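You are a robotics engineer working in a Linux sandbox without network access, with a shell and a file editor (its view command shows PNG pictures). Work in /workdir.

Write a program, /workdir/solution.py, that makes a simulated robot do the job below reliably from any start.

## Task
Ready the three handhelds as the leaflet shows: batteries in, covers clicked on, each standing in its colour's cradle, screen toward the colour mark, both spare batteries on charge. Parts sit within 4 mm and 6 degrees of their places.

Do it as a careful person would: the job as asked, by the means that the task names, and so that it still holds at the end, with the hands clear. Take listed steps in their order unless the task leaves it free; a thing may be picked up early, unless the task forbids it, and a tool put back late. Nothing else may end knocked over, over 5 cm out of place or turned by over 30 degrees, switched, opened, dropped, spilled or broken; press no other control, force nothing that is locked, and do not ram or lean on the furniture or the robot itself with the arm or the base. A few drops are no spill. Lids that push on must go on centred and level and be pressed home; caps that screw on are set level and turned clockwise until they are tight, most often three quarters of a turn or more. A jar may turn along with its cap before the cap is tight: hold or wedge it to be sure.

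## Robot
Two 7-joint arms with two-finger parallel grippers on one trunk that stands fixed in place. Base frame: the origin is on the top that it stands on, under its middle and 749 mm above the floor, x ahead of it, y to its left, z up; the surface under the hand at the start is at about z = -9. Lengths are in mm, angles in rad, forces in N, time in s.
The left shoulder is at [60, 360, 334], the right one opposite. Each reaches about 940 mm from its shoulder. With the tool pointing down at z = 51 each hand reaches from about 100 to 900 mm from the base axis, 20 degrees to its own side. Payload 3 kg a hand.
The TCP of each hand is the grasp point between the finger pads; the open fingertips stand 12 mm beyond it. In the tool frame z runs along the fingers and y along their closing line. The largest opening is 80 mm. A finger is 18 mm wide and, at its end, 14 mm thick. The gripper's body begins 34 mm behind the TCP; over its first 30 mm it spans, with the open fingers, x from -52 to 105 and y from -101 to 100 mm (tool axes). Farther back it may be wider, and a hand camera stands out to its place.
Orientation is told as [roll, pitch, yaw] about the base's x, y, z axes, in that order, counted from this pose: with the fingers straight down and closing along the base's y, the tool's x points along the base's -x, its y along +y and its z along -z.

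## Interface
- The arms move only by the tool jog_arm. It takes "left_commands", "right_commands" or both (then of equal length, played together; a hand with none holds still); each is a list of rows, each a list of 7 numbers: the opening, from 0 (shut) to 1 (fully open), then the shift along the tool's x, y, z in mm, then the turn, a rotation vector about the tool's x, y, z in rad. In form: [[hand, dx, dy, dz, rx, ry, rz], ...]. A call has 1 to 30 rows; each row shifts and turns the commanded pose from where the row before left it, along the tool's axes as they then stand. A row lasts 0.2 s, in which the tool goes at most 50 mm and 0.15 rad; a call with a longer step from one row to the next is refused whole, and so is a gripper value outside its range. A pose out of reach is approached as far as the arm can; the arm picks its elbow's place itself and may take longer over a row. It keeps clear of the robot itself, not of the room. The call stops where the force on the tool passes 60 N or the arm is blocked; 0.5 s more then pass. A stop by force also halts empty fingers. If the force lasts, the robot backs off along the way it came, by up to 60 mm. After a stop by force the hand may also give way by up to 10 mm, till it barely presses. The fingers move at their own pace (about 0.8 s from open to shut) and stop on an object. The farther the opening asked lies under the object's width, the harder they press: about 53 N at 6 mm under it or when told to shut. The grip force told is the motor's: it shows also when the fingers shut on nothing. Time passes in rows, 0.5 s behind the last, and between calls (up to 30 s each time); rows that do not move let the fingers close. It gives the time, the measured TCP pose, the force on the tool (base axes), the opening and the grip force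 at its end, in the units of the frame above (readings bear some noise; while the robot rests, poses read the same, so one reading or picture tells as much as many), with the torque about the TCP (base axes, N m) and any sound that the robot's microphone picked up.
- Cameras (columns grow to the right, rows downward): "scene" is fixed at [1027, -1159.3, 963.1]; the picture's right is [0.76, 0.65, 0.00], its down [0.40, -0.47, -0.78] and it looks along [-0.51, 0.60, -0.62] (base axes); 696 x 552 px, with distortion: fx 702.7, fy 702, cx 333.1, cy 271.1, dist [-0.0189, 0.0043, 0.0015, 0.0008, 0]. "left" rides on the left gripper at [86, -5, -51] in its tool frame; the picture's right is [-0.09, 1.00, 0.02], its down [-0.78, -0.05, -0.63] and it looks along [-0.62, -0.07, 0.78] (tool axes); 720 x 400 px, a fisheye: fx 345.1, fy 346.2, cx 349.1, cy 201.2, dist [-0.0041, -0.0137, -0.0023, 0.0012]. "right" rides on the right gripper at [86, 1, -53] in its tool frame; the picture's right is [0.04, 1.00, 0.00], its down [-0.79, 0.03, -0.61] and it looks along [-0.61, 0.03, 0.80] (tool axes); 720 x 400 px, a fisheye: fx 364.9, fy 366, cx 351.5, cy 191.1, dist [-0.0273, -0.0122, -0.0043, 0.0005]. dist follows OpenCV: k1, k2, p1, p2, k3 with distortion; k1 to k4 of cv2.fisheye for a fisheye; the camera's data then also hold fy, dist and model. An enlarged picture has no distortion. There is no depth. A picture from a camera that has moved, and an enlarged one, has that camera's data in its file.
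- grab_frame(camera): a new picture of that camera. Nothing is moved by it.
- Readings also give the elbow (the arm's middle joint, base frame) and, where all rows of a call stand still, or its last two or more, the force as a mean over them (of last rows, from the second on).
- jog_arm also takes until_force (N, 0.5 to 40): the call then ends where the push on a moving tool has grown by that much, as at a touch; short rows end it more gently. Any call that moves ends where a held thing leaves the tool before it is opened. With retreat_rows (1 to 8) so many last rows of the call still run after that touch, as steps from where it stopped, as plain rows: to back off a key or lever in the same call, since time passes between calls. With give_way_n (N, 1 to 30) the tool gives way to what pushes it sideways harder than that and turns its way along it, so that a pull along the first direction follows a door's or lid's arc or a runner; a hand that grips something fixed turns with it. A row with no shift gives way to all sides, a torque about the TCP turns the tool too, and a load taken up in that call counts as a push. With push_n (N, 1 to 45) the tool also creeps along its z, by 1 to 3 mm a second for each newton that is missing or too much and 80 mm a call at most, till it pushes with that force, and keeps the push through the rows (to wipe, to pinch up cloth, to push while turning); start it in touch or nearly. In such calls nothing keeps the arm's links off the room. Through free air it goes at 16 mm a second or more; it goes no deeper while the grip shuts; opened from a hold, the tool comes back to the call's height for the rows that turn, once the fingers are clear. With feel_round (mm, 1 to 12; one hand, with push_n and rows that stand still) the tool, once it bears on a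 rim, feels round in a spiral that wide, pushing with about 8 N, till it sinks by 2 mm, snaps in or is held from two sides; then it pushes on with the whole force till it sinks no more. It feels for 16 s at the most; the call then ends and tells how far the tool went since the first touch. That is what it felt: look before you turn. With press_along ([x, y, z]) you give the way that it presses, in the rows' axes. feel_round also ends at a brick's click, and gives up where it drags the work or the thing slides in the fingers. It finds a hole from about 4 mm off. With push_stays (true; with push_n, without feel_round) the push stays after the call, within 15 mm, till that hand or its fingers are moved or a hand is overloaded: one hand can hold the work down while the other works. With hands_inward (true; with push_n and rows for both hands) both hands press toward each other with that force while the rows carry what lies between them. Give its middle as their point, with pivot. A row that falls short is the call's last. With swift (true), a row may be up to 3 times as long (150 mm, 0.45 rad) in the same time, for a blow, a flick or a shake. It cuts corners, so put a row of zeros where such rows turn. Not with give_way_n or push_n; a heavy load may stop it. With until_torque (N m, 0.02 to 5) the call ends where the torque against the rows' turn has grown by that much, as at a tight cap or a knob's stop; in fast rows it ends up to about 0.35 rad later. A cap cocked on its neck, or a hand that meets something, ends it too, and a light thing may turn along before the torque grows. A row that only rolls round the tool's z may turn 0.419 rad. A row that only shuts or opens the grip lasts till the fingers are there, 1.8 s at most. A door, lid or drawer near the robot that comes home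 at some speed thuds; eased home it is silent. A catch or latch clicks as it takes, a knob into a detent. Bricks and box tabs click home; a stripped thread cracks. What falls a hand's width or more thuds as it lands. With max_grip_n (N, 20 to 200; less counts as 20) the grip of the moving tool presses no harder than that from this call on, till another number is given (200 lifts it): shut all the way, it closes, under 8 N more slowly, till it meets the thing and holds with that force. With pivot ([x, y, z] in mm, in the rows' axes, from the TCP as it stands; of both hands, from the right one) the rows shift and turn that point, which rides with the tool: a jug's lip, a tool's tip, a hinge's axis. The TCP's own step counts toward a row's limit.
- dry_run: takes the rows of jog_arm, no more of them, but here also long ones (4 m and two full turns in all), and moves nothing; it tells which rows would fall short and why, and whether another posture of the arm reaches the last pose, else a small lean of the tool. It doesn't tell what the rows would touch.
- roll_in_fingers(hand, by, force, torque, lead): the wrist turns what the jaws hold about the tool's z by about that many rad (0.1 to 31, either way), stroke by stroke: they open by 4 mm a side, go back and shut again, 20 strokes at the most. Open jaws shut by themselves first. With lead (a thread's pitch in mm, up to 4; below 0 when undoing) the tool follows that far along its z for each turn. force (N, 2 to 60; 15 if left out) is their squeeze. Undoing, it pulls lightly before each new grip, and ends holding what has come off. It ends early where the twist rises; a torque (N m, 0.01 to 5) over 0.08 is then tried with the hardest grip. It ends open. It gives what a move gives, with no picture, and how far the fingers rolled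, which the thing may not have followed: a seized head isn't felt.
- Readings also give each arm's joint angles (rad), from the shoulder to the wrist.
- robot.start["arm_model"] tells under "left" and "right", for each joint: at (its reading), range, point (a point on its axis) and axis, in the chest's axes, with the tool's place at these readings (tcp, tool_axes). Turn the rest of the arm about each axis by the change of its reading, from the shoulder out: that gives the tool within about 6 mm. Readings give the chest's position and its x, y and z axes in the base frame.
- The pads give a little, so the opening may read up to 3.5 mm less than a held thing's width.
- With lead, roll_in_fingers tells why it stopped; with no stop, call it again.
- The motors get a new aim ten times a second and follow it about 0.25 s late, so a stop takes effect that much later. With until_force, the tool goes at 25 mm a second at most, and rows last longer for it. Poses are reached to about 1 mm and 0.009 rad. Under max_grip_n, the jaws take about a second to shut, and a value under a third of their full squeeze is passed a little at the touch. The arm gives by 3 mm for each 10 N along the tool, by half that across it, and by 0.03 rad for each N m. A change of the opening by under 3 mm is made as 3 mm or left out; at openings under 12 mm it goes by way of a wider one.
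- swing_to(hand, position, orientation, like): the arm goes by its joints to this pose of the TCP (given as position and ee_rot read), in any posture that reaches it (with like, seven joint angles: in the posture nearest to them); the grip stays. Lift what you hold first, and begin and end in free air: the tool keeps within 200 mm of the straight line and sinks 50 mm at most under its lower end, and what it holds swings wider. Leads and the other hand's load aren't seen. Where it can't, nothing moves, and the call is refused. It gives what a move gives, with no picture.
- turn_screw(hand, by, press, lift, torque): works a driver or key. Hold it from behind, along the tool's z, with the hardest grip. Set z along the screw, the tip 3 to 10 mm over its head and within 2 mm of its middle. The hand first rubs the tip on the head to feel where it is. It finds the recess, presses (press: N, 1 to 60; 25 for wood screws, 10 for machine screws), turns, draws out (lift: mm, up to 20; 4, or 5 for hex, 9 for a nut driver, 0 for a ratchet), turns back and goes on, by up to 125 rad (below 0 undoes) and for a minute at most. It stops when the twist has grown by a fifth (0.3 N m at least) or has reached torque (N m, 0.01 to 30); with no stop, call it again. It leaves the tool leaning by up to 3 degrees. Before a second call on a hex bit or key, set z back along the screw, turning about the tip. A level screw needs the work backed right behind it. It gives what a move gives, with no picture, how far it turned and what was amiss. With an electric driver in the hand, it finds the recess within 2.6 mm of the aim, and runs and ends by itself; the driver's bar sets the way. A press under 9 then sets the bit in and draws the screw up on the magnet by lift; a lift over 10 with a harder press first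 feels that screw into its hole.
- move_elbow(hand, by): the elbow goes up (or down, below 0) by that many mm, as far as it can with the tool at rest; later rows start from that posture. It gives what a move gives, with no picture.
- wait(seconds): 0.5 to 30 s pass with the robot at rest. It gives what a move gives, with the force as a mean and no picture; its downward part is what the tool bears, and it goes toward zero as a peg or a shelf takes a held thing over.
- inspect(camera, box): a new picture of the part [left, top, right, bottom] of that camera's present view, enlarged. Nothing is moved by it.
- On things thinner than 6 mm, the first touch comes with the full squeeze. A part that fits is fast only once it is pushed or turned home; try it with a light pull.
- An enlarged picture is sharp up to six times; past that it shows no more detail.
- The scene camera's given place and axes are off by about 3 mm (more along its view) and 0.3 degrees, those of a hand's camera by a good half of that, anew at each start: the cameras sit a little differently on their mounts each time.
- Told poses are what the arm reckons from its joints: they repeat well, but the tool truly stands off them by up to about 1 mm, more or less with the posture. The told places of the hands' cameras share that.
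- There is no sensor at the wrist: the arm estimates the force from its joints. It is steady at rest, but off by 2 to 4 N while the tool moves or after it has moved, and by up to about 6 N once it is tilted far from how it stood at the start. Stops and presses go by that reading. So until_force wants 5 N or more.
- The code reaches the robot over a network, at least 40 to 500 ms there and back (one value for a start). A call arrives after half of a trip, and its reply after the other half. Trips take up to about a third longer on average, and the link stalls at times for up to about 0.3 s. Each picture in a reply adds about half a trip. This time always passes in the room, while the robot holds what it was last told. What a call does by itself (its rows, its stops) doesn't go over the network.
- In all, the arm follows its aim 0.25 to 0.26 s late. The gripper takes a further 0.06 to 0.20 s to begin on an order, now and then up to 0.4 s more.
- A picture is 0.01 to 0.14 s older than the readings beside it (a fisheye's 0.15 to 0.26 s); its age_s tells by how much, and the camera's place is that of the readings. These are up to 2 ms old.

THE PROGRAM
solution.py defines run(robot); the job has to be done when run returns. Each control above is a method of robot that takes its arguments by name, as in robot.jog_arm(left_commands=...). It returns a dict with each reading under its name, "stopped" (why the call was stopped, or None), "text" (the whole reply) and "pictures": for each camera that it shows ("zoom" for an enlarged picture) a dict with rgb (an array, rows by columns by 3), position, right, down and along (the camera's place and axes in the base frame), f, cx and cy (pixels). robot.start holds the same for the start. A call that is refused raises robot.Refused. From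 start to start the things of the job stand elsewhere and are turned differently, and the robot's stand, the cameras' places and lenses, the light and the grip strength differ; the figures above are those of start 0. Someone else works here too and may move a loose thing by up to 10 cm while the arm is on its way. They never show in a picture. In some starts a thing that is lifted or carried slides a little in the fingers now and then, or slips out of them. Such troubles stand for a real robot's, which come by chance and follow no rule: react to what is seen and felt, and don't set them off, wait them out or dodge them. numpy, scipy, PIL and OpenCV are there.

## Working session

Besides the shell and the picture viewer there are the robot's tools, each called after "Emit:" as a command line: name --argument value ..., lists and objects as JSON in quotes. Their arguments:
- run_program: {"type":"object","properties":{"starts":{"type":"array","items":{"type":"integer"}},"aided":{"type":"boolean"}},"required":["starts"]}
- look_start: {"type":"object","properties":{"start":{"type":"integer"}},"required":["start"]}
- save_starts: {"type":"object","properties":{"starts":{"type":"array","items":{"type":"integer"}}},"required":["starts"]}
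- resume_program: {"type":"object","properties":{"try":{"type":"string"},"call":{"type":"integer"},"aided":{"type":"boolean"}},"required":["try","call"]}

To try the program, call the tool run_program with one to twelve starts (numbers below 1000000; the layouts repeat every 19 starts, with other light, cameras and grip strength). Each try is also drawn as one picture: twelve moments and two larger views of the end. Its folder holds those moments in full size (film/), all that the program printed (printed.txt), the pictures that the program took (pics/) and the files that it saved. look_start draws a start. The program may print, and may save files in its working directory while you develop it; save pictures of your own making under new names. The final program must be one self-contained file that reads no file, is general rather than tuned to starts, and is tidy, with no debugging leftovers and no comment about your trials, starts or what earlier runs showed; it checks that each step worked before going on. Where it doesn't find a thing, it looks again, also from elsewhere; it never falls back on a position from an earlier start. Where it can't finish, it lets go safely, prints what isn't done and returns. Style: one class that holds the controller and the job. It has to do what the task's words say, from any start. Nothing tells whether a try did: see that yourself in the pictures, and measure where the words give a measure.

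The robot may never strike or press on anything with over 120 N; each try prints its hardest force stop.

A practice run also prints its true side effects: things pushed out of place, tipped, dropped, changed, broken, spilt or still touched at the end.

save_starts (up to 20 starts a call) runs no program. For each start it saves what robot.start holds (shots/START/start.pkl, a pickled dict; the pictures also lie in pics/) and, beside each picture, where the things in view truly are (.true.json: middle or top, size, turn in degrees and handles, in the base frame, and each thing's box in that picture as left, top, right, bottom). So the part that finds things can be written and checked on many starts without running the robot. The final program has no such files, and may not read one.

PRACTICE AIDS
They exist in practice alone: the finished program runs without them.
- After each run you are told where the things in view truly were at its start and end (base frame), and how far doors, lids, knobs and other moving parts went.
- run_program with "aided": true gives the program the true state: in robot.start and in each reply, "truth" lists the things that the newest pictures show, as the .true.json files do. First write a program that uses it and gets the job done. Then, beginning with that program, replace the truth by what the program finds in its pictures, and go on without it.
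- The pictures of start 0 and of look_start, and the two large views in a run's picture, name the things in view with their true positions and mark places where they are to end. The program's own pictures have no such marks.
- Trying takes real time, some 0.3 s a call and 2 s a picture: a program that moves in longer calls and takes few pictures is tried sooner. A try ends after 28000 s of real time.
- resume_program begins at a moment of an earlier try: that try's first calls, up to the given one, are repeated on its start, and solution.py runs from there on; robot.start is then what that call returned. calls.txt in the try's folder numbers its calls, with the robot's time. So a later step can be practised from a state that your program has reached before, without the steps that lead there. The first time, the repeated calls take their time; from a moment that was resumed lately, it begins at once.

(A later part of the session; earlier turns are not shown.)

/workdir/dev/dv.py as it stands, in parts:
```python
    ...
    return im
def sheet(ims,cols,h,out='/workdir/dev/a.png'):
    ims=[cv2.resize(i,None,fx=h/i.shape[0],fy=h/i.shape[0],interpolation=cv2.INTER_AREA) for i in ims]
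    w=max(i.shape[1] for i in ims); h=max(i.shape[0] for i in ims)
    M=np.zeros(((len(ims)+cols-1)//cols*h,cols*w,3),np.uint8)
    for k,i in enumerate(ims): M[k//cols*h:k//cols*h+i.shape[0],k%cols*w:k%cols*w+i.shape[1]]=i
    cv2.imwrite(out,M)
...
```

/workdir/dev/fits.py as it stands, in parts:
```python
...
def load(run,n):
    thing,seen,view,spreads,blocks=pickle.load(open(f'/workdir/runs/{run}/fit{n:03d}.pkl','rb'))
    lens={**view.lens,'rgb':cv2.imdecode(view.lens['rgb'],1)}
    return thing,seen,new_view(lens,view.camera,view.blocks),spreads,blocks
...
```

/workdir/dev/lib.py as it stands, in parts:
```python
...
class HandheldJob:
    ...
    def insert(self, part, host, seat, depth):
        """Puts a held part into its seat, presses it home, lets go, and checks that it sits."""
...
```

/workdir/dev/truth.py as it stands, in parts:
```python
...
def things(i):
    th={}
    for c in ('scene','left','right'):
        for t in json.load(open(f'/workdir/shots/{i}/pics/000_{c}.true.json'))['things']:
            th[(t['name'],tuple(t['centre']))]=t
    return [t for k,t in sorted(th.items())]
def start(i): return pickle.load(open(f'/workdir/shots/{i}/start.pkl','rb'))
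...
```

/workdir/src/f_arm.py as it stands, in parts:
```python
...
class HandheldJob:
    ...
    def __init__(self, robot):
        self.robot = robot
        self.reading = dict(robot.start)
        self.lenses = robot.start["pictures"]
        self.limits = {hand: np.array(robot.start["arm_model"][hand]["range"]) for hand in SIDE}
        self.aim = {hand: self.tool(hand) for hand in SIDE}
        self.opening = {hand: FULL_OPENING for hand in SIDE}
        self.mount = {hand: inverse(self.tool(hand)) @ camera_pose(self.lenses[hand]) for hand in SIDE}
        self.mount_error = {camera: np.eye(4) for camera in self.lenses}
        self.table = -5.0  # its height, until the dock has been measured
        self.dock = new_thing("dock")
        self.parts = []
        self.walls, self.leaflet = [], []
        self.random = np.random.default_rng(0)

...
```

```bash
cd /workdir && cat src/g_look.py
```

```text
    # ------------------------------------------------------------ looking

    def view(self, camera, points=None):
        """A new picture; with points, an enlarged one of the square around them."""
        lens = self.lenses[camera]
        if points is None:
            picture = self.robot.grab_frame(camera=camera)["pictures"][camera]
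        else:
            size = np.array(lens["rgb"].shape[1::-1])
            pose = self.tool(camera) @ self.mount[camera] if camera in SIDE else camera_pose(lens)
            pixels = project(lens, pose, points)
            pixels = np.clip(pixels[(pixels > -1e3).all(1)] if pixels.max() > 0 else [size / 2], 0, size)
            side = int(np.clip(np.ptp(pixels, axis=0).max() + 50, 120, size.min()))
            corner = np.clip((pixels.min(0) + pixels.max(0) - side) / 2, 0, size - side).astype(int)
            picture = self.robot.inspect(camera=camera, box=np.r_[corner, corner + side].tolist())["pictures"]["zoom"]
        return new_view(picture, camera_pose(picture) @ self.mount_error[camera], self.robot_blocks())

    def robot_blocks(self):
        """The robot and what it holds, as blocks that hide things from the cameras."""
        blocks = list(STAND)
        for hand in SIDE:
            tool, half = self.tool(hand), self.reading[hand + "_opening"] / 2
            centres, radii, _, _ = self.body_balls(hand, self.joints(hand), FINGER_BALLS)
            blocks += [(frame(centre), np.full(3, 0.85 * radius)) for centre, radius in zip(centres, radii)]
            blocks.append(block(tool, (-22, -102, -100), (22, 102, -33)))
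            for finger in (tool, tool @ frame(rotation=turn(2, np.pi))):
                blocks += [block(finger, (-10, half - 3, -7), (10, half + 16, 11)),
                           block(finger, (-11, half + 4, -34), (11, half + 28, -4))]
        return blocks

    def look_at(self, point, distance, hands=tuple(SIDE), yaws=(0, 1.57, -1.57), tilts=(0.5, 0.1)):
        """Takes a hand's camera to a place from which it sees the point. Returns that hand."""
        options, blocks = [], self.obstacles()
        for hand, yaw, tilt in itertools.product(hands, yaws, tilts):
            rotation = self.dock.pose[:3, :3] @ turn(2, yaw) @ turn(1, tilt) @ DOWN
            pose = frame(point - rotation @ carry(self.mount[hand], (0, -0.08 * distance, distance)), rotation)
            cost = self.reach_cost(hand, [pose], self.tool_balls(hand, FULL_OPENING, self.held(hand)), blocks, 30)
            options.append((cost + np.dot(gap(pose, self.tool(hand)), (0.001, 0.3)) - tilt, hand, pose))
        cost, hand, pose = min(options, key=lambda option: option[0])
        if not np.isfinite(cost):
            raise Setback("no hand can look there")
        self.go(hand, [pose], blocks)
        self.call("wait", seconds=0.8)
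        return hand

    def get_bearings(self):
        """Finds the dock, and from it the table's height, the things' size and the limits of the room."""
        for hand in SIDE:
            self.glide(hand, raised(self.aim[hand], max(420 - self.aim[hand][2, 3], 1)))
        for colour, y in zip(BODY_COLOURS, CRADLES):
            self.dock.shape += shape_of("marks", colour, y)
        self.find_dock()
        pose = self.dock.pose
        self.walls = [block(pose, (330, -2e3, -100), (900, 2e3, 2e3)),
                      *(block(pose, (-900, near, -100), (900, far, 340)) for near, far in ((-2e3, -850), (850, 2e3)))]
        self.leaflet = [block(pose @ frame((45, 0, 0), turn(1, 0.55)), (0, -450, 0), (150, 450, 380))]  # until measured
        for hand in sorted(SIDE, key=lambda hand: -SIDE[hand] * middle_of(self.dock)[1]):
            self.look_at((pose[0, 3] - 170, pose[1, 3] - 250 * SIDE[hand], 0), 400, [hand])
            self.calibrate(hand)
        self.measure_dock()
        self.measure_leaflet()

    def find_dock(self):
        def views():
            for picture in self.lenses.values():
                yield new_view(picture, camera_pose(picture))
            for hand in SIDE:
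                yield self.view(hand)
                self.park(hand)
                yield self.view(hand)
                yield self.view("scene")

        for view in views():
            for pose in spot(self.dock, view, frame((0, 0, self.table)), (400, 0), 700, 2):
                dock = fit(altered(self.dock, pose=pose), [view], (10, 10, 0, 0, 0, 0.1, 0.05), (10, 6, 4, 3))
                log(f"dock {dock.pose[:3, 3].round(1)} s {dock.scale:.3f} sup {dock.support:.2f} cov {dock.coverage:.2f}")  # DEV
                if dock.support > 0.5 and dock.coverage > 0.6:
                    self.dock.pose, self.dock.scale, self.dock.found = dock.pose, dock.scale, True
                    return
        raise Setback("the dock is nowhere to be seen")

    def calibrate(self, hand):
        """Corrects the place of a hand's camera by where it sees the open fingertips."""
        view = altered(self.view(hand), camera=self.mount[hand], blocks=[])
        tips = fit(new_thing("fingertips", pose=frame()), [view], (4, 4, 4, 0, 0, 0, 0), (7, 5, 3, 1.5, 0.7))
        log(f"tips {hand} {tips.pose[:3, 3].round(2)} sup {tips.support:.2f} cov {tips.coverage:.2f}")  # DEV
        if tips.support > 0.7 and tips.coverage > 0.35:
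            self.mount_error[hand] = inverse(self.mount[hand]) @ inverse(tips.pose) @ self.mount[hand]
            self.mount[hand] = self.mount[hand] @ self.mount_error[hand]

    def measure_dock(self):
        views, hands = [], tuple(SIDE)
        for y in (-165, 45):
            hands = [self.look_at(carry(self.dock.pose, (0, y, DOCK_TOP)), 210, hands, (0,), (0.3,))]
            views.append(self.view(hands[0], points_of(self.dock, self.dock.pose)))
        dock = fit(self.dock, views, (10, 10, 8, 0, 0, 0.03, 0.03), (14, 10, 6, 4, 2, 1, 0.7))
        log(f"dock {dock.pose[:3, 3].round(1)} s {dock.scale:.4f} sup {dock.support:.2f} cov {dock.coverage:.2f}")  # DEV
        if dock.support < 0.6:
            raise Setback("the dock doesn't look as expected")
        self.dock.pose, self.dock.scale, self.table = dock.pose, dock.scale, dock.pose[2, 3]
        view = self.view("scene", points_of(dock, dock.pose))
        seen = fit(dock, [view], (15, 15, 10, 0, 0, 0.01, 0), (20, 14, 10, 6, 4, 2))
        log(f"scene off {(seen.pose - dock.pose)[:3, 3].round(1)} sup {seen.support:.2f} cov {seen.coverage:.2f}")  # DEV
        if seen.support > 0.6 and seen.coverage > 0.4:
            self.mount_error["scene"] = inverse(view.camera) @ dock.pose @ inverse(seen.pose) @ view.camera
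        low, high = bounds(dock)
        self.walls.append(block(dock.pose, (-12, low[1] - 20, 0), (12, high[1] + 20, 8)))  # its screw lugs

    def measure_leaflet(self):
        """Finds the plane and the extent of the leaflet's print from two pictures taken side by side."""
        dock = self.dock.pose
        nominal = dock @ frame((130, 600, 0), turn(1, -0.96) @ turn(2, -np.pi / 2))
        for y in (-50, -200, 100):
            hand = self.look_at(carry(dock, (200, y, 130)), 470, yaws=(0,), tilts=(0.0, -0.2, 0.2))
            views = [self.view(hand)]
            self.glide(hand, self.aim[hand] @ frame((0, -40 * SIDE[hand], 0)), rest=5)
            points = stereo_points(views + [self.view(hand)], nominal, (1200, 520))
            local = carry(inverse(dock), points)
            points = points[(local[:, 0] > 50) & (local[:, 0] < 450) & (local[:, 2] > 25) & (local[:, 2] < 380)]
            if len(points) < 60:
                continue
            triples = self.random.choice(points, (200, 3))
            normals = unit(np.cross(triples[:, 1] - triples[:, 0], triples[:, 2] - triples[:, 0]))
            near = np.abs(np.einsum("tpi,ti->tp", points - triples[:, :1], normals)) < 6
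            points = points[near[(near.sum(1) * np.abs(normals).max(1).round(3).astype(bool)).argmax()]]
            points = points[(np.linalg.norm(points[:, None] - points, axis=2) < 50).sum(1) > 3]
            if len(points) < 50:
                continue
            normal = np.linalg.svd(points - points.mean(0), full_matrices=False)[2][2]
            normal *= np.sign(normal[2])
            along = unit(np.cross((0, 0, 1), normal))
            sheet = frame(points.mean(0), np.c_[along, np.cross(normal, along), normal])
            local = carry(inverse(sheet), points)
            low, high = local.min(0) - 30, local.max(0) + 30
            self.leaflet = [block(sheet, (low[0], -500, -200), (high[0], high[1], 3))]
            log("leaflet", len(points), normal.round(2), carry(sheet, [(x, v, 0) for v in ((self.table - sheet[2, 3]) / sheet[2, 1], high[1]) for x in (low[0], high[0])]).round().tolist())  # DEV
            return

    def search(self, view, middle, radius):
        """Looks for the missing parts in a view, within a square of the table."""
        for name in dict.fromkeys(part.name for part in self.parts if not part.found):
            missing = [part for part in self.parts if part.name == name and not part.found]
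            model, fits = missing[0], []
            for pose in spot(model, view, frame((0, 0, self.table)), middle, radius, 2 * len(missing) + 4):
                if self.is_free(altered(model, pose=pose), -9):
                    fits.append(fit(altered(model, pose=pose), [view], ON_TABLE, (8, 5, 3, 2), self.hulls()))
            for seen in sorted(fits, key=lambda seen: -seen.support * seen.coverage):
                log(f"  spot {name} {middle_of(seen).round()} sup {seen.support:.2f} cov {seen.coverage:.2f}") if seen.support > 0.45 and self.is_free(seen, -4) else None  # DEV
                if missing and seen.support > 0.7 and seen.coverage > 0.7 and self.is_free(seen, -4):
                    part = missing.pop(0)
                    part.pose, part.found = seen.pose, True

    def is_free(self, part, margin, *ignored):
        """Whether a part on the table would stay that far from everything else."""
        points = points_of(part, part.pose, 12)
        points[:, 2] = self.table + 6
        return clearance(points, 0, self.obstacles(*ignored)[1:]) > margin

    def find_missing(self):
        """Looks over the table until all parts are found: first where they were, then widely, then closely."""
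        places = [(middle_of(part), 330) for part in self.parts if not part.found and part.pose is not None]
        places += [(carry(self.dock.pose, (-140, y, 0)), 470) for y in (-60, -420, 300)]
        places += [(carry(self.dock.pose, (x, y, 0)), 330) for y in range(-650, 560, 240) for x in (-340, -130, 80)]
        for middle, distance in places:
            for camera in ("scene", "hand"):
                if all(part.found for part in self.parts):
                    return
                radius = 0.6 * distance
                try:
                    camera = camera if camera == "scene" else self.look_at(middle, distance)
                except Setback:
                    continue
                log("search", camera, middle.round())  # DEV
                around = middle + radius * np.array([(1, 0, 0), (0, 1, 0), (-1, 0, 0), (0, -1, 0)])
                self.search(self.view(camera, around), middle, radius + 60)

    def measure(self, thing, view, spreads=SEEN_CLOSELY):
        """Updates the pose of a thing from a close view. Returns whether it is there."""
        blocks = self.hulls(thing) + [hull_of(part, 1.5) for part in self.parts if part.hand and part is not thing]
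        for reaches in ((5, 3, 1.5, 0.8), (14, 10, 6, 3, 1.5, 0.8)):
            seen = fit(thing, [view], spreads, reaches, blocks)
            change = inverse(thing.pose) @ seen.pose; log(f"  see {thing.name} d {change[:3, 3].round(2)} r {(1000 * rotvec(change[:3, :3])).round()} sup {seen.support:.2f} cov {seen.coverage:.2f} [{dump(thing, seen, view, spreads, blocks)}]")  # DEV
            if seen.support > 0.7 and seen.coverage > 0.1:
                thing.pose = seen.pose
                return True
        return False

    def measure_load(self, part, view):
        """Updates how a part sits in the fingers."""
        part.pose = self.tool(part.hand) @ part.in_hand
        if not self.measure(part, view, IN_FINGERS):
            raise Setback(f"the {part.name} has shifted in the fingers")
        part.in_hand = inverse(self.tool(part.hand)) @ part.pose

    def review(self, hand, *ignored):
        """Checks that the loose parts around a hand still lie where they did."""
        view = self.view(hand)
        for part in self.parts:
            loose = part.found and not part.done and not part.hand and not any(part is other for other in ignored)
            if loose and np.linalg.norm(middle_of(part) - view.camera[:3, 3]) < 300:
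                loads = [hull_of(load, 3) for load in self.parts if load.hand]
                seen = fit(part, [view], ON_TABLE, (7, 4, 2), self.hulls(part) + loads)
                if seen.coverage > 0.7 and seen.support > 0.7:
                    part.pose = seen.pose
                elif seen.coverage > 0.5 and seen.support < 0.35:
                    log(f"  gone {part.name} sup {seen.support:.2f} cov {seen.coverage:.2f}")  # DEV
                    part.found = False
        if not all(part.found for part in self.parts):
            raise Setback("something has been moved")
```

```bash
cd /workdir && cat src/h_plan.py src/i_handle.py src/j_job.py
```

```text
    # ------------------------------------------------------------ planning

    def reach_cost(self, hand, poses, balls, blocks, margin=1.0):
        """How awkward it is to take the tool through a chain of poses; infinite if it can't be done."""
        centres = np.array([carry(pose, balls[:, :3]) for pose in poses])
        centres = np.vstack([centres, *np.linspace(centres[:-1], centres[1:], 8)])
        room = clearance(centres, balls[:, 3], blocks[1:]).min()
        if min(room, clearance(centres, balls[:, 3], blocks[:1]).min()) < margin:
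            return np.inf
        return self.postures(hand, poses, balls, blocks)[1].min(initial=np.inf) + 1.5 * np.exp(-room / 4)

    def opening_for(self, part, hand, grasp):
        """The opening that keeps the fingers farthest from a part and from its neighbours."""
        width, blocks = width_of(part, grasp), self.obstacles_at(part, part.host)[1:]

        def room(opening):
            balls = self.tool_balls(hand, opening)[:2 * len(FINGER_BALLS)]
            return min((opening - width) / 2, clearance(carry(part.pose @ grasp, balls[:, :3]), balls[:, 3], blocks))

        return max((width + extra for extra in (16, 11, 7, 4)), key=room)

    def pick_cost(self, part, hand, grasp):
        pose, balls = part.pose @ grasp, self.tool_balls(hand, self.opening_for(part, hand, grasp))
        return self.reach_cost(hand, [raised(pose, HOVER), pose], balls, self.obstacles_at(part, part.host))

    def put_cost(self, part, hand, grasp, host, seat):
        """The cost of putting a part in a seat of a host; with no host, at a pose on the table."""
        pose = (host.pose @ seat if host else seat) @ grasp
        balls = self.tool_balls(hand, width_of(part, grasp) + 6)
        return self.reach_cost(hand, [raised(pose, HOVER), raised(pose, 3 * (host is self.dock))], balls,
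                               self.obstacles_at(part, host), 0.3)

    def choose(self, orders):
        """The easiest way to fill one of the orders, as order, seat, part, hand and grasp; or None."""
        load = self.held("left") or self.held("right")
        picks, best, least = {}, None, np.inf
        for order in orders:
            parts = [part for part in order.parts if part.found and not part.done and (not load or part is load)]
            holds = [(load.hand, inverse(load.in_hand))] if load else itertools.product(SIDE, order.grasps)
            order.holds = []
            for (number, (hand, grasp)), seat in itertools.product(enumerate(holds), order.seats if parts else []):
                put = self.put_cost(parts[0], hand, grasp, order.host, seat)
                if not np.isfinite(put):
                    continue
                order.holds.append((hand, grasp, put))
                for part in parts:
                    if (id(part), number) not in picks:
                        picks[id(part), number] = 0 if load else self.pick_cost(part, hand, grasp)
                    cost = put + picks[id(part), number] + np.dot(gap(part.pose, order.host.pose @ seat), (0.001, 0.1))
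                    if cost < least:
                        best, least = (order, seat, part, hand, grasp), cost
        log(f"choose cost {least:.2f}", best and (best[0].name, best[3], middle_of(best[2]).round()))  # DEV
        return best

    def make_room(self, orders):
        """Moves a part that can't be taken as it lies, or else the one that is in the way."""
        for order in orders:
            for part in order.parts if order.holds else [order.host]:
                if part is not self.dock and part.found and not part.done and self.relocate(part, order.holds):
                    return
        blocked = [middle_of(part) if order.holds else carry(order.host.pose, order.seats[0][:3, 3])
                   for order in orders for part in order.parts if part.found and not part.done]
        loose = [part for part in self.parts if part.found and not part.done]
        nearness = [(np.linalg.norm(middle_of(part) - place), part) for part in loose for place in blocked]
        for distance, part in sorted(nearness, key=lambda pair: pair[0]):
            if 1 < distance < 200 and self.relocate(part):
                return
        raise Setback("no hand gets at the parts")

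    def free_spots(self, part):
        """Poses on the bare table before the dock, the roomy and near ones first."""
        spots, blocks = [], self.obstacles(part)[1:]
        for x, y, yaw in itertools.product(range(-330, -90, 45), range(-480, 420, 45), np.arange(12) * np.pi / 6):
            pose = self.dock.pose @ frame((x, y, 0), turn(2, yaw))
            pose = frame((*pose[:2, 3], self.table), turn(2, np.arctan2(pose[1, 0], pose[0, 0])))
            room = clearance(points_of(part, pose, 20), 0, blocks)
            if room > 15:
                distance, angle = gap(part.pose, pose)
                spots.append((distance / 400 + angle / 6 + 40 / room + self.random.random() / 2, pose))
        return [pose for _, pose in sorted(spots, key=lambda pair: pair[0])]

    def relocate(self, part, next_holds=()):
        """Lays a part on a free spot where one of the holds can take it. Returns whether there was one."""
        if part.hand:
            holds = [(part.hand, inverse(part.in_hand), 0.0)]
        else:
            holds = [(hand, grasp, self.pick_cost(part, hand, grasp) + 0.15 * (rank // 2))
                     for rank, grasp in enumerate(carrying_grasps(part)) for hand in SIDE]
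            holds = sorted((hold for hold in holds if np.isfinite(hold[2])), key=lambda hold: hold[2])[:4]
        lies_at, plans = part.pose, []
        for pose in self.free_spots(part)[:400] if holds else []:
            part.pose = pose
            onward = min((self.pick_cost(part, hand, grasp) + cost for hand, grasp, cost in next_holds), default=0)
            part.pose = lies_at
            for hand, grasp, cost in holds if np.isfinite(onward) else []:
                cost += onward + self.put_cost(part, hand, grasp, None, pose) + gap(lies_at, pose)[0] / 1000
                plans += [(cost, hand, grasp, pose)] if np.isfinite(cost) else []
            if len(plans) >= 12:
                break
        if plans:
            _, hand, grasp, pose = min(plans, key=lambda plan: plan[0])
            log(f"relocate {part.name} {hand} {lies_at[:2, 3].round()} -> {pose[:2, 3].round()} cost {_:.2f}")  # DEV
            if not part.hand:
                self.pick(part, hand, grasp)
            self.lay_down(part, pose)
        return bool(plans)

    # ------------------------------------------------------------ handling parts

    def lower(self, hand, goal, clear, tip=(0, 0, 0)):
        """Brings the tool down to clear mm over a pose. Returns the aim that puts a point of the tool exactly."""
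        if self.glide(hand, raised(goal, clear + 12), raised(goal, clear + 6), rest=1, until_force=12):
            raise Setback(f"the {hand} hand met something")
        aim = frame((goal - self.tool(hand))[:3, :3] @ tip) @ goal
        if self.glide(hand, raised(aim, clear), until_force=12):
            raise Setback(f"the {hand} hand met something")
        log("    lower", (carry(self.tool(hand), tip) - carry(raised(goal, clear), tip)).round(2), (1000 * rotvec(self.tool(hand)[:3, :3] @ goal[:3, :3].T)).round())  # DEV
        return aim

    def rise(self, hand, height=HOVER):
        """Lifts the tool straight up, gently at first, and lets it come to rest."""
        self.glide(hand, *(raised(self.aim[hand], share * height) for share in (0.05, 0.15, 0.35, 1)), rest=3)

    def check_grip(self, part):
        hand, width = part.hand, width_of(part, inverse(part.in_hand))
        part.pose = self.tool(hand) @ part.in_hand
        if self.reading[hand + "_opening"] < width - 8:
            part.hand, part.found = None, False
            raise Setback(f"the {part.name} isn't in the fingers")

    def pick(self, part, hand, grasp):
        log(f"pick {part.name} {hand} t={self.reading['clock']}")  # DEV
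        self.go(hand, [raised(part.pose @ grasp, HOVER), part.pose @ grasp], self.obstacles(part))
        self.grip(hand, self.opening_for(part, hand, grasp), rest=2)
        self.review(hand, part)
        part.found = self.measure(part, self.view(hand, points_of(part, part.pose)))
        if not part.found or not np.isfinite(self.pick_cost(part, hand, grasp)):
            raise Setback(f"the {part.name} doesn't lie as expected")
        aim = self.lower(hand, part.pose @ grasp, bounds(part)[1][2])
        self.glide(hand, aim, step=3, until_force=10)
        if (self.tool(hand) - part.pose @ grasp)[2, 3] > 2.5:
            raise Setback(f"the fingers don't get down beside the {part.name}")
        opening = self.grip(hand, 0)
        log(f"    grip {opening} of {width_of(part, grasp):.1f}", (inverse(part.pose @ grasp) @ self.tool(hand))[:3, 3].round(2), self.force(hand))  # DEV
        if not -5 < opening - width_of(part, grasp) < 2:
            part.found = False
            raise Setback(f"the fingers missed the {part.name}")
        part.host, part.hand, part.in_hand = None, hand, inverse(self.tool(hand)) @ part.pose
        self.rise(hand)
        self.check_grip(part)

    def release(self, part):
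        hand, part.hand = part.hand, None
        part.pose = self.tool(hand) @ part.in_hand
        self.grip(hand, self.reading[hand + "_opening"] + 7)
        self.rise(hand)

    def lay_down(self, part, pose):
        hand = part.hand
        goal = pose @ inverse(part.in_hand)
        self.go(hand, [raised(goal, HOVER), goal], self.obstacles())
        self.call("wait", seconds=0.6)
        self.check_grip(part)
        self.measure_load(part, self.view(hand, points_of(part, part.pose)))
        goal = pose @ inverse(part.in_hand)
        self.glide(hand, raised(self.lower(hand, goal, 4), -1.5), step=2, until_force=8)
        self.check_grip(part)
        self.release(part)
        part.pose = pose

    def align(self, part, host, seat):
        """Looks at a held part and at its host in one picture. Returns the tool pose that seats it."""
        hand, goal = part.hand, host.pose @ seat @ inverse(part.in_hand)
        if part.kind == "handheld":  # the dock is out of the camera's sight unless the hand nods
            balls = self.tool_balls(hand, self.reading[hand + "_opening"], part)
            for nod, height in itertools.product((0.55, 0.45, 0.35), (45, 70)):
                sight = raised(goal, height) @ frame(rotation=turn(1, nod))
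                if np.isfinite(self.reach_cost(hand, [sight], balls, self.obstacles(), 10)):
                    self.glide(hand, raised(goal, HOVER) @ frame(rotation=turn(1, nod / 2)), sight)
                    log(f"    nod {nod} {height}")  # DEV
                    break
        self.call("wait", seconds=0.8)
        self.check_grip(part)
        around = points_of(part, host.pose @ seat)
        view = self.view(hand, np.vstack([points_of(part, part.pose), 2.5 * around - 1.5 * around.mean(0)]))
        self.measure_load(part, view)
        if not self.measure(host, view) and host is not self.dock:
            host.found = False
            raise Setback(f"the {host.name} doesn't lie as expected")
        if not np.isfinite(self.put_cost(part, hand, inverse(part.in_hand), host, seat)):
            raise Setback(f"the {part.name} can't go in as it is held")
        return host.pose @ seat @ inverse(part.in_hand)

    def enter(self, part, host, seat, depth):
        """Lowers a held part into its seat, whose rim is depth mm above home, till it meets resistance."""
        hand, goal = part.hand, host.pose @ seat @ inverse(part.in_hand)
        self.go(hand, [raised(goal, HOVER), goal], self.obstacles(host))
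        for offset in ((0, 0), (0, 0), (1, 0), (-1, 0), (0, 1), (0, -1)):
            goal = frame(host.pose[:3, :2] @ offset) @ self.align(part, host, seat)
            points = points_of(part, goal @ part.in_hand)
            tip = carry(inverse(goal), points[points[:, 2] < points[:, 2].min() + 2].mean(0))
            self.glide(hand, raised(goal, depth + 26))
            aim = self.lower(hand, goal, depth + 3, tip)
            self.glide(hand, raised(aim, -2), step=2, until_force=9)
            log("    in", (carry(self.tool(hand), tip) - carry(goal, tip)).round(2), self.force(hand))  # DEV
            self.check_grip(part)
            if (self.tool(hand) - goal)[2, 3] < 0.8 * depth:
                return
            log("JAM")  # DEV
            self.glide(hand, raised(aim, HOVER))
        self.relocate(part)
        raise Setback(f"the {part.name} catches on the rim")

    def press(self, hand, force):
        """Pushes straight down until something snaps or the force is reached, and eases off. Returns whether it snapped."""
        begin, idle, snapped = self.aim[hand], self.force(hand)[2], False
        while not snapped and (begin - self.aim[hand])[2, 3] < 36:
            missing = force - (self.force(hand)[2] - min(idle, 3))
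            stopped = missing < 4 or self.glide(hand, raised(self.aim[hand], -min(missing / 3.5, 7)), step=1.5, rest=1)
            snapped = any(sound in str(self.reading["heard"]) for sound in ("snap", "click"))
            if stopped:
                break
        log("    press", (self.tool(hand) - begin)[:3, 3].round(1), self.force(hand), snapped)  # DEV
        self.glide(hand, raised(begin, (self.tool(hand) - begin)[2, 3]), step=5)
        return snapped

    def press_on_top(self, hand, part):
        """Presses a part home with the shut fingers. Returns whether it snapped."""
        hover, opening = self.aim[hand], self.opening[hand]
        points, tips = points_of(part, part.pose), np.array([(-9, 0, 12), (9, 0, 12)]) @ hover[:3, :3].T
        top = (*points[:, :2].mean(0), points[:, 2].max())
        touch = frame(top - tips[tips[:, 2] < tips[:, 2].min() + 3].mean(0), hover[:3, :3])
        self.grip(hand, 0)
        self.lower(hand, touch, 6)
        touched = self.glide(hand, raised(touch, -12), step=2, until_force=9)
        snapped = bool(touched) and self.press(hand, 54)
        self.glide(hand, raised(self.aim[hand], 30), hover)
        self.grip(hand, opening, rest=2)
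        return snapped

    def is_home(self, hand, part, host, seat):
        """Whether a new picture shows a part fully in its seat."""
        around = points_of(part, host.pose @ seat)
        view = self.view(hand, 2.5 * around - 1.5 * around.mean(0))
        if host is self.dock:
            seen = fit(part, [view], IN_SEAT, (5, 3, 1.5, 0.8), [hull_of(host, 1)])
        else:
            height = seat[2, 3] / host.scale
            whole = altered(host, attached=host.attached + shape_of(part.kind, z=height))
            whole = fit(whole, [view], SEEN_CLOSELY, (5, 3, 1.5, 0.8))
            host.pose = whole.pose if whole.support > 0.7 else host.pose
            model = altered(part, pose=host.pose @ frame(seat[:3, 3]), attached=shape_of(host.kind, host.colour, z=-height))
            seen = max((fit(altered(model, pose=raised(model.pose, proud)), [view], IN_SEAT, (3, 1.5, 0.8)) for proud in (0, 5)),
                       key=lambda seen: seen.support)
        error = middle_of(altered(part, pose=seen.pose)) - around.mean(0)
        log(f"  home {error.round(2)} tilt {1000 * np.linalg.norm(seen.pose[2, :3] - (host.pose @ seat)[2, :3]):.0f} sup {seen.support:.2f} cov {seen.coverage:.2f} [{dump(part, seen, view, IN_SEAT, [])}]")  # DEV
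        if seen.support > 0.6:
            part.pose = seen.pose
        return seen.support > 0.6 and error[2] < 2 and np.linalg.norm(error) < 4

    def insert(self, part, host, seat, depth):
        """Puts a held part into its seat, presses it home, lets go, and checks that it sits."""
        log(f"insert {part.name} t={self.reading['clock']}")  # DEV
        hand = part.hand
        self.enter(part, host, seat, depth)
        latched = self.press(hand, 12 if host is self.dock else 50) or part.kind != "cover"
        self.release(part)
        part.host = host
        if not (self.is_home(hand, part, host, seat) and latched) or (host is self.dock and part.kind == "battery"):
            latched = self.press_on_top(hand, part) or latched
            if not (self.is_home(hand, part, host, seat) and latched) and not (host is self.dock and part.kind == "battery"):
                raise Setback(f"the {part.name} isn't home")
        part.done = True
        if host is not self.dock:
            host.attached = host.attached + shape_of(part.kind, z=seat[2, 3] / host.scale)
            self.parts = [other for other in self.parts if other is not part]

    def recover(self):
        """Takes the hands clear after a setback, and notes a part that was lost."""
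        for hand in SIDE:
            part = self.held(hand)
            if part and self.reading[hand + "_opening"] < width_of(part, inverse(part.in_hand)) - 8:
                part.pose, part.hand, part.found = self.tool(hand) @ part.in_hand, None, False
            if not self.held(hand) and self.opening[hand] == 0:
                self.grip(hand, self.reading[hand + "_opening"] + 12)
            balls = self.tool_balls(hand, self.reading[hand + "_opening"], self.held(hand))
            lowest = (carry(self.tool(hand), balls[:, :3])[:, 2] - balls[:, 3]).min()
            if lowest < self.table + 55 or self.travel_gap(hand, self.joints(hand)) < 5:
                self.rise(hand)

    # ------------------------------------------------------------ the job

    def steps(self):
        """The steps in their order. Each is a list of orders: a seat in a host, and the parts that may fill it."""
        scale = self.dock.scale
        handhelds = [new_thing("handheld", colour, scale) for colour in BODY_COLOURS]
        batteries = [new_thing("battery", scale=scale) for _ in range(5)]
        covers = [new_thing("cover", scale=scale) for _ in range(3)]
        self.parts = handhelds + batteries + covers
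        upright, half_turn = turn(1, -np.pi / 2) @ turn(0, np.pi), frame(rotation=turn(2, np.pi))

        def order(name, parts, grasps, host, seats, depth):
            return SimpleNamespace(name=name, parts=parts, grasps=grasps(parts[0]), host=host, seats=seats, depth=depth * scale)

        def lying(height):
            return frame((0, 0, height * scale))

        def standing(part, y, depth, turned=np.eye(4)):
            foot, thickness = bounds(part)[0][0], part.shape[0][6] * scale
            return frame(np.array((0, y, DOCK_TOP - depth)) * scale) @ turned @ frame((-thickness / 2, 0, -foot), upright)

        return [
            [order(f"the {host.name}'s battery", batteries, level_grasps, host, [lying(BATTERY_SEAT)], 10) for host in handhelds],
            [order(f"the {host.name}'s cover", covers, level_grasps, host, [lying(COVER_SEAT), lying(COVER_SEAT) @ half_turn], 8)
             for host in handhelds],
            [order(f"the {part.name} in its cradle", [part], upright_grasps, self.dock, [standing(part, y, CRADLE_DEPTH)], CRADLE_DEPTH)
             for part, y in zip(handhelds, CRADLES)],
            [order("a spare battery", batteries, upright_grasps, self.dock,
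                   [standing(batteries[0], y, SLOT_DEPTH), standing(batteries[0], y, SLOT_DEPTH, half_turn)], SLOT_DEPTH) for y in SLOTS]]

    def work(self, orders):
        setbacks = 0
        while orders:
            try:
                self.find_missing()
                import pickle; pickle.dump(({k: v for k, v in vars(self).items() if k not in ("robot", "lenses", "reading")}, {k: v for k, v in self.reading.items() if k != "pictures"}, orders), open(f"state{int(self.reading['clock']):04d}.pkl", "wb"))  # DEV
                plan = self.choose(orders)
                if not plan:
                    self.make_room(orders)
                    continue
                order, seat, part, hand, grasp = plan
                if not part.hand:
                    self.pick(part, hand, grasp)
                self.insert(part, order.host, seat, order.depth)
                orders[:] = [other for other in orders if other is not order]
            except Setback as setback:
                log("SETBACK", setback)  # DEV
                setbacks += 1
                self.recover()
                if setbacks > 4:
                    raise

    def run(self):
        try:
            self.get_bearings()
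            for orders in self.steps():
                self.work(orders)
        except Setback as setback:
            print("Stopped:", setback)
        for hand in SIDE:
            self.park(hand)


def run(robot):
    HandheldJob(robot).run()
```

```bash
cd /workdir && ls runs | tail -8; cat dev/brief.sh; cat dev/sub.py; cut -c1-170 runs/016_start3/log.txt | head -150
```

```text
011_start5
012_start1
012_start16
013_start5
014_start5
015_start5
016_start3
016_start9
#!/bin/bash
# brief.sh RUNPREFIX: only the unusual lines of the logs
for d in /workdir/runs/$1*; do echo "== $(basename $d): inserts $(grep -c '^insert' $d/log.txt) reloc $(grep -c '^relocate' $d/log.txt) searches $(grep -c '^search' $d/log.txt)"
grep -E "SETBACK|JAM|refused|gone|t=[0-9.]* (jog|swing|wait)" $d/log.txt | grep -v "\['heard: snap'\]" | tr -s ' ' | cut -c1-${2:-150} | uniq -c | head -${3:-12}; done
def sub(f,*pairs):
    s=open(f'/workdir/src/{f}.py').read()
    for a,b in zip(pairs[::2],pairs[1::2]):
        assert a in s,(f,a)
        s=s.replace(a,b)
    open(f'/workdir/src/{f}.py','w').write(s)
def cut(f,a,b,new):
    s=open(f'/workdir/src/{f}.py').read()
    i=s.index(a); k=s.index(b,i+1) if b else len(s)
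    open(f'/workdir/src/{f}.py','w').write(s[:i]+new+s[k:])
dock [425.1  21.9  -5. ] s 1.010 sup 0.71 cov 1.00
tips left [-1.46 -0.56 -0.07] sup 1.00 cov 0.78
tips right [ 2.99 -1.2  -4.34] sup 0.92 cov 1.00
dock [423.7  24.6  -4.1] s 1.0080 sup 1.00 cov 1.00
scene off [ 0.7 -1.8 -0.5] sup 0.86 cov 1.00
leaflet 371 [-0.87  0.05  0.5 ] [[564.0, 320.0, -4.0], [535.0, -181.0, -4.0], [738.0, 311.0, 298.0], [709.0, -191.0, 298.0]]
search scene [286. -41.  -4.]
  spot red handheld [140.  -0.  10.] sup 0.95 cov 1.00
  spot yellow handheld [ 200. -141.   10.] sup 0.95 cov 0.94
  spot blue handheld [293.  31.  10.] sup 0.99 cov 1.00
  spot battery [296. 224.   2.] sup 0.90 cov 1.00
  spot battery [ 303. -242.    2.] sup 0.87 cov 1.00
  spot battery [342. -98.   2.] sup 0.75 cov 1.00
  spot cover [200. 133.   3.] sup 0.89 cov 1.00
  spot cover [ 400. -324.    3.] sup 0.81 cov 0.99
search right [286. -41.  -4.]
  spot battery [ 237. -358.    2.] sup 0.88 cov 1.00
search scene [ 302. -401.   -4.]
  spot battery [ 411. -466.    2.] sup 0.74 cov 1.00
search right [ 302. -401.   -4.]
search scene [271. 318.  -4.]
  spot cover [416. 355.   3.] sup 0.99 cov 1.00
choose cost 1.49 ("the yellow handheld's battery", 'left', array([ 303., -242.,    2.]))
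pick battery left t=41.7
  see battery d [ 0.74 -0.51  0.23] r [ 0.  0. -3.] sup 1.00 cov 1.00 [1]
    lower [-0.08  0.12  0.34] [0. 4. 3.]
    grip 0.0 of 36.3 [-0.04 -0.59 -0.18] [0.4 1.8 0.8]
SETBACK the fingers missed the battery
search scene [ 302. -242.    2.]
  spot battery [ 226. -237.    2.] sup 0.81 cov 1.00
choose cost 1.46 ("the yellow handheld's battery", 'left', array([ 226., -237.,    2.]))
pick battery left t=61.7
  see battery d [ 0.58 -0.49  0.36] r [ 0.  0. -7.] sup 1.00 cov 1.00 [2]
    lower [-0.29  0.05  0.01] [ 0.  2. -0.]
    grip 35.7 of 36.3 [-0.49  0.38 -0.16] [1.  1.4 1. ]
insert battery t=75.2
  see battery d [-0.63  0.65 -0.11] r [ 1.  4. -4.] sup 0.85 cov 0.45 [3]
  see yellow handheld d [ 0.58 -0.39 -0.04] r [0. 0. 3.] sup 1.00 cov 0.55 [4]
    lower [-0.19 -0.01  0.21] [-0. -2. -3.]
    in [ 0.14 -0.91  7.29] [ 0.2  0.7 -0.8]
    press [ 1.5 -4.1 -7.1] [ 0.3  9.7 47.2] False
  home [-0.36  0.16  1.08] tilt 3 sup 0.99 cov 1.00 [5]
choose cost 1.55 ("the blue handheld's battery", 'right', array([296., 224.,   2.]))
pick battery right t=96.6
  see battery d [0.49 0.62 0.35] r [0. 0. 4.] sup 1.00 cov 1.00 [6]
    lower [-0.21 -0.1  -0.18] [-0.  2. -2.]
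    grip 35.7 of 36.3 [0.19 0.41 0.04] [-0.8  0.3  0.9]
insert battery t=118.4
  see battery d [0.12 0.53 0.19] r [-2.  3. -2.] sup 0.83 cov 0.65 [7]
  see blue handheld d [0.49 0.26 0.34] r [ 0.  0. -5.] sup 1.00 cov 0.49 [8]
    lower [ 0.08  0.   -0.27] [ 0.  2. -3.]
    in [0.08 0.6  6.91] [-1.8 -0.4 -0.7]
    press [ 1.8  3.3 -6.9] [-4.4 -7.1 45.4] False
  home [-0.3   0.02  0.42] tilt 11 sup 0.99 cov 1.00 [9]
choose cost inf None
relocate red handheld right [141. -12.] -> [140. -18.] cost 2.17
pick red handheld right t=141.3
  see red handheld d [ 1.25 -0.16 -0.08] r [0. 0. 0.] sup 0.95 cov 1.00 [10]
    lower [-0.11 -0.18 -0.28] [ 1. -3.  4.]
    grip 56.6 of 56.4 [ 0.68  0.42 -0.48] [-1.1  0.1  0. ]
  see red handheld d [-0.08  0.36  0.17] r [1. 5. 2.] sup 0.92 cov 0.75 [11]
    lower [-0.18 -0.12 -0.14] [-2.  1. -2.]
choose cost inf None
relocate red handheld right [140. -18.] -> [312. 170.] cost 1.97
pick red handheld right t=168.3
  see red handheld d [ 0.47  0.14 -0.17] r [ 0.  0. -1.] sup 0.95 cov 1.00 [12]
    lower [ 0.29  0.15 -0.38] [-3.  2.  1.]
    grip 56.8 of 56.4 [-0.1  -0.39 -0.09] [-1.3 -0.4  0.8]
  see red handheld d [-0.2   0.27 -0.04] r [ 1.  4. -5.] sup 0.91 cov 0.75 [13]
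    lower [-0.2   0.33 -0.59] [ 0. -1.  5.]
choose cost 2.05 ("the red handheld's battery", 'right', array([342., -98.,   2.]))
pick battery right t=196.4
  see battery d [0.7  0.64 0.25] r [ 0.  0. -1.] sup 1.00 cov 1.00 [14]
    lower [ 0.18 -0.06 -0.09] [ 1. -3. -2.]
    grip 35.7 of 36.3 [ 0.36  0.41 -0.46] [-1.3  0.4  1.6]
insert battery t=212.2
  see battery d [-0.08  0.64  0.1 ] r [-2.  6. -1.] sup 0.91 cov 0.65 [15]
  see red handheld d [ 0.38 -0.28  0.25] r [0. 0. 2.] sup 1.00 cov 0.49 [16]
    lower [-0.6  -0.09  0.63] [-4.  2.  4.]
    in [0.2  0.54 6.91] [ 0.2 -0.1  1. ]
    press [ 2.3  4.6 -7.1] [-3.1 -7.6 48.9] False
  home [-0.09  0.05  0.28] tilt 6 sup 0.99 cov 1.00 [17]
choose cost 1.34 ("the red handheld's cover", 'right', array([200., 133.,   3.]))
pick cover right t=235.6
  see cover d [-0.36 -0.12  0.08] r [ 0.  0. -5.] sup 1.00 cov 1.00 [18]
    lower [-0.18  0.32  0.22] [-2.  3. -1.]
    grip 50.4 of 50.4 [-0.08 -0.09 -0.03] [-1.3  0.6 -0.3]
insert cover t=249.8
  see cover d [-0.2   0.13 -0.46] r [2. 2. 0.] sup 0.96 cov 0.72 [19]
  see red handheld d [-0.38  0.02  0.14] r [0. 0. 0.] sup 0.84 cov 0.46 [20]
    lower [-0.53  0.14  0.49] [-2.  1. -3.]
    in [-0.11  1.1   0.66] [-2.4 -1.1  5.8]
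    t=260.2 jog_arm ['heard: snap']
    press [0.4 2.  1.9] [-3.6 -3.1 19.8] True
  home [-0.53 -1.15  0.86] tilt 7 sup 1.00 cov 1.00 [21]
choose cost 1.65 ("the yellow handheld's cover", 'left', array([ 398., -324.,    3.]))
pick cover left t=264.5
   posture off [ 0.53  0.05  0.04  1.63 -0.04  1.46 -1.19] [ 0.41  0.05  0.17  1.63 -0.05  1.46 -1.18]
  see cover d [0.22 0.2  0.29] r [ 0.  0. -1.] sup 1.00 cov 1.00 [22]
    lower [-0.33 -0.22  0.01] [ 2. -4.  2.]
    grip 50.4 of 50.4 [-0.25 -0.16  0.28] [-0.7  1.2  0.4]
insert cover t=286.2
  see cover d [ 0.04 -0.16 -0.15] r [-0.  5.  1.] sup 0.84 cov 0.44 [23]
  see yellow handheld d [-0.05 -0.06 -0.19] r [0. 0. 0.] sup 0.94 cov 0.46 [24]
    lower [-0.52  0.12 -0.07] [ 1.  4. -3.]
    t=296.2 jog_arm ['heard: snap']
    in [ 0.08 -0.59  0.4 ] [-0.9  1.7  7. ]
    press [ 1.6 -4.8  1.9] [-2.5 11.2 52.5] False
  home [0.52 0.37 0.35] tilt 4 sup 1.00 cov 1.00 [25]
    lower [ 0.36  0.18 -0.66] [-4. -0. -3.]
    press [ 1.1 -3.4 -0.5] [-3.9 11.5 50.3] False
  home [-0.12 -0.16  0.15] tilt 4 sup 1.00 cov 1.00 [26]
SETBACK the cover isn't home
choose cost 1.41 ("the yellow handheld's cover", 'left', array([ 211., -139.,   17.]))
pick cover left t=326.2
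  see cover d [0.11 0.   0.01] r [-0. -0.  1.] sup 1.00 cov 0.20 [27]
    lower [-0.27  0.31 -0.3 ] [-2. -4. -2.]
    grip 50.4 of 50.4 [ 0.04 -0.11  0.39] [ 0.2 -0.3  0.3]
insert cover t=339.2
  see cover d [-1.18  0.14  0.57] r [-1.  2. -1.] sup 0.80 cov 0.44 [28]
  see yellow handheld d [0. 0. 0.] r [0. 0. 0.] sup 0.00 cov 0.46 [29]
  see yellow handheld d [0. 0. 0.] r [0. 0. 0.] sup 0.00 cov 0.46 [30]
SETBACK the yellow handheld doesn't lie as expected
search scene [ 199. -139.   10.]
search right [ 199. -139.   10.]
search scene [286. -41.  -4.]
search right [286. -41.  -4.]
search scene [ 302. -401.   -4.]
search right [ 302. -401.   -4.]
search scene [271. 318.  -4.]
search left [271. 318.  -4.]
search scene [ 112. -640.   -4.]
search right [ 112. -640.   -4.]
search scene [ 322. -630.   -4.]
search right [ 322. -630.   -4.]
search scene [ 532. -621.   -4.]
   posture off [ 0.03  0.03 -0.54  2.25 -0.04  0.95 -0.53] [-0.22  0.03 -0.29  2.24 -0.05  0.96 -0.52]
search right [ 532. -621.   -4.]
search scene [ 102. -400.   -4.]
   refused it found no way there; nothing moved [[0.41, -0.1, 0.15, 2.06, -0.42, 1.13, -2.0], [0.79, 0.49, 0.71, 1.98, -0.72, 0.35, -2.69]]
   refused it found no way there; nothing moved [[0.52, 0.06, 0.42, 2.17, -0.4, 0.95, -2.51], [0.79, 0.49, 0.71, 1.98, -0.72, 0.35, -2.69]]
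   refused it found no way there; nothing moved [[0.54, 0.13, 0.33, 2.11, -0.44, 0.58, -2.46], [0.79, 0.49, 0.71, 1.98, -0.72, 0.35, -2.69]]
   refused it found no way there; nothing moved [[0.72, 0.34, 0.43, 2.18, -0.47, 0.6, -2.5], [0.79, 0.49, 0.71, 1.98, -0.72, 0.35, -2.69]]
   refused it found no way there; nothing moved [[0.85, 0.5, 0.57, 2.03, -0.48, 0.65, -2.69], [0.79, 0.49, 0.71, 1.98, -0.72, 0.35, -2.69]]
search scene [ 312. -391.   -4.]
search right [ 312. -391.   -4.]
search scene [ 522. -381.   -4.]
search right [ 522. -381.   -4.]
search scene [  91. -160.   -4.]
search left [  91. -160.   -4.]
```

```bash
cd /workdir && grep -vE "^ +(see|lower|spot|grip|in |home)" runs/016_start9/log.txt | cut -c1-190 | tail -42; cat dev/truth.py | head -30; python3 - <<'E'
import json,glob,collections
c=collections.Counter()
for f in glob.glob('/workdir/shots/*/pics/*.true.json'):
    d=json.load(open(f))
    t=d if isinstance(d,list) else d.get('things',d)
    for x in t: c[x['name'] if isinstance(x,dict) else x]+=1
print(c)
E
```

```text
search scene [303. 374.  -1.]
choose cost 1.63 ("the blue handheld's battery", 'left', array([ 300., -299.,    5.]))
pick battery left t=39.4
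insert battery t=58.9
    press [ 0.7 -2.4 -6.4] [-4.1 17.7 55.4] False
choose cost 1.86 ("the yellow handheld's battery", 'left', array([ 212., -185.,    5.]))
pick battery left t=81.0
insert battery t=94.9
    press [ 1.  -3.  -6.1] [-3.7  6.1 50.2] False
choose cost 1.87 ("the red handheld's battery", 'right', array([473., 286.,   5.]))
pick battery right t=117.4
insert battery t=138.5
    press [ 1.5  4.5 -6.3] [ -6.  -12.4  56.5] False
choose cost 2.90 ("the red handheld's cover", 'right', array([ 306., -410.,    6.]))
pick cover right t=160.6
insert cover t=177.1
   refused it found no way there; nothing moved [[0.58, 0.26, -0.97, 2.7, -2.49, -0.36, 0.93], [0.71, 0.05, -0.65, 2.63, -1.99, 0.0, 0.31]]
    t=190.9 jog_arm ['heard: snap']
    press [ 0.2  0.6 -1.1] [-2.2 -1.2 14.1] True
choose cost 3.45 ("the yellow handheld's cover", 'right', array([255., 411.,   6.]))
pick cover right t=195.0
SETBACK the cover doesn't lie as expected
choose cost inf None
relocate cover right [231. 325.] -> [281. 271.] cost 1.96
pick cover right t=206.7
SETBACK no clear way for the left arm
choose cost inf None
relocate cover right [231. 325.] -> [281. 271.] cost 1.96
pick cover right t=213.8
SETBACK no clear way for the left arm
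choose cost inf None
relocate cover right [231. 325.] -> [281. 271.] cost 1.96
pick cover right t=218.3
SETBACK no clear way for the left arm
    t=222.0 jog_arm ['left hand out of reach, approached as far as the arm can: row 3 (row 3: the arm is stretched; short by 4.0 mm and 0.0 rad)']
    t=223.3 jog_arm ['right hand out of reach, approached as far as the arm can: row 4 (row 4: the arm would meet the other arm; short by 23.0 mm and 0.0 rad)']
choose cost inf None
relocate cover right [231. 325.] -> [281. 271.] cost 1.97
pick cover right t=223.3
SETBACK no clear way for the left arm
    t=230.9 jog_arm ['left hand out of reach, approached as far as the arm can: row 1 (row 1: the arm is stretched; short by 3.0 mm and 0.0 rad)']
    t=232.1 jog_arm ['right hand out of reach, approached as far as the arm can: row 3 (row 3: the arm would meet the other arm; short by 12.0 mm and 0.0 rad)']
import json,pickle,numpy as np
def things(i):
    th={}
    for c in ('scene','left','right'):
        for t in json.load(open(f'/workdir/shots/{i}/pics/000_{c}.true.json'))['things']:
            th[(t['name'],tuple(t['centre']))]=t
    return [t for k,t in sorted(th.items())]
def start(i): return pickle.load(open(f'/workdir/shots/{i}/start.pkl','rb'))
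def show(i):
    th=things(i)
    print(i, '; '.join(f"{t['name'].replace('battery cover','C').replace('battery','B').replace(' handheld','')} {int(t['centre'][0])},{int(t['centre'][1])},{int(t['yaw'])}"+(f" T{t['tilt']}" if t['tilt'] else '') for t in th), th[-1]['size'], th[-1]['foot_top_z'], start(i)['pictures']['scene']['position'])
Counter({'battery': 576, 'battery cover': 348, 'red handheld': 117, 'yellow handheld': 117, 'blue handheld': 114, 'leaflet': 114})
```

```bash
cd /workdir && python3 - <<'E'
import sys; sys.path.insert(0,'dev')
from truth import *
import cv2
W=390;H=250
img=np.full((H*5,W*4,3),255,np.uint8)
for i in range(19):
    ox,oy=(i%4)*W,(i//4)*H
    def P(x,y): return (int(ox+W/2-y*0.28),int(oy+H-25-x*0.28))
    cv2.rectangle(img,(ox,oy),(ox+W,oy+H),(0,0,0),1)
    cv2.putText(img,str(i),(ox+3,oy+15),0,0.5,(0,0,0))
    for y in(-360,360): cv2.circle(img,P(60,y),int(80*.28),(120,120,120),1)
    cv2.circle(img,P(0,0),int(56*.28),(120,120,120),1)
    for t in things(i):
        c=t['centre'];a=np.radians(t['yaw']);s=t['size']
        col={'r':(0,0,255),'y':(0,200,220),'l':(150,150,150)}.get(t['name'][0],(255,0,0) if 'blue' in t['name'] else (0,0,0) if 'cover' in t['name'] else (0,150,0))
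        R=np.array([[np.cos(a),-np.sin(a)],[np.sin(a),np.cos(a)]])
        pts=[P(*(np.array(c[:2])+R@np.array([u*s[0]/2,v*s[1]/2]))) for u,v in((1,1),(1,-1),(-1,-1),(-1,1))]
        cv2.fillPoly(img,[np.array(pts)],col)
cv2.imwrite('dev/a.png',img)
print(things(9)[0], things(9)[-2])
s=start(0); print(np.round(s['arm_model']['left']['range'],2).tolist())
E
```

```text
{'name': 'battery', 'centre': [211.0, -186.0, 6.0], 'size': [35.0, 54.0, 12.0], 'yaw': -16.0, 'tilt': 0, 'foot_top_z': [0.0, 11.0], 'box': [368, -170, 424, -155]} {'name': 'red handheld', 'centre': [232.0, 133.0, 13.0], 'size': [54.0, 149.0, 27.0], 'yaw': 45.0, 'tilt': 0, 'foot_top_z': [0.0, 27.0], 'box': [562, -127, 680, -11]}
[[-2.86, 2.86], [-1.73, 1.73], [-2.86, 2.86], [0.1, 3.04], [-2.86, 2.86], [-0.58, 3.12], [-3.65, 2.08]]
```

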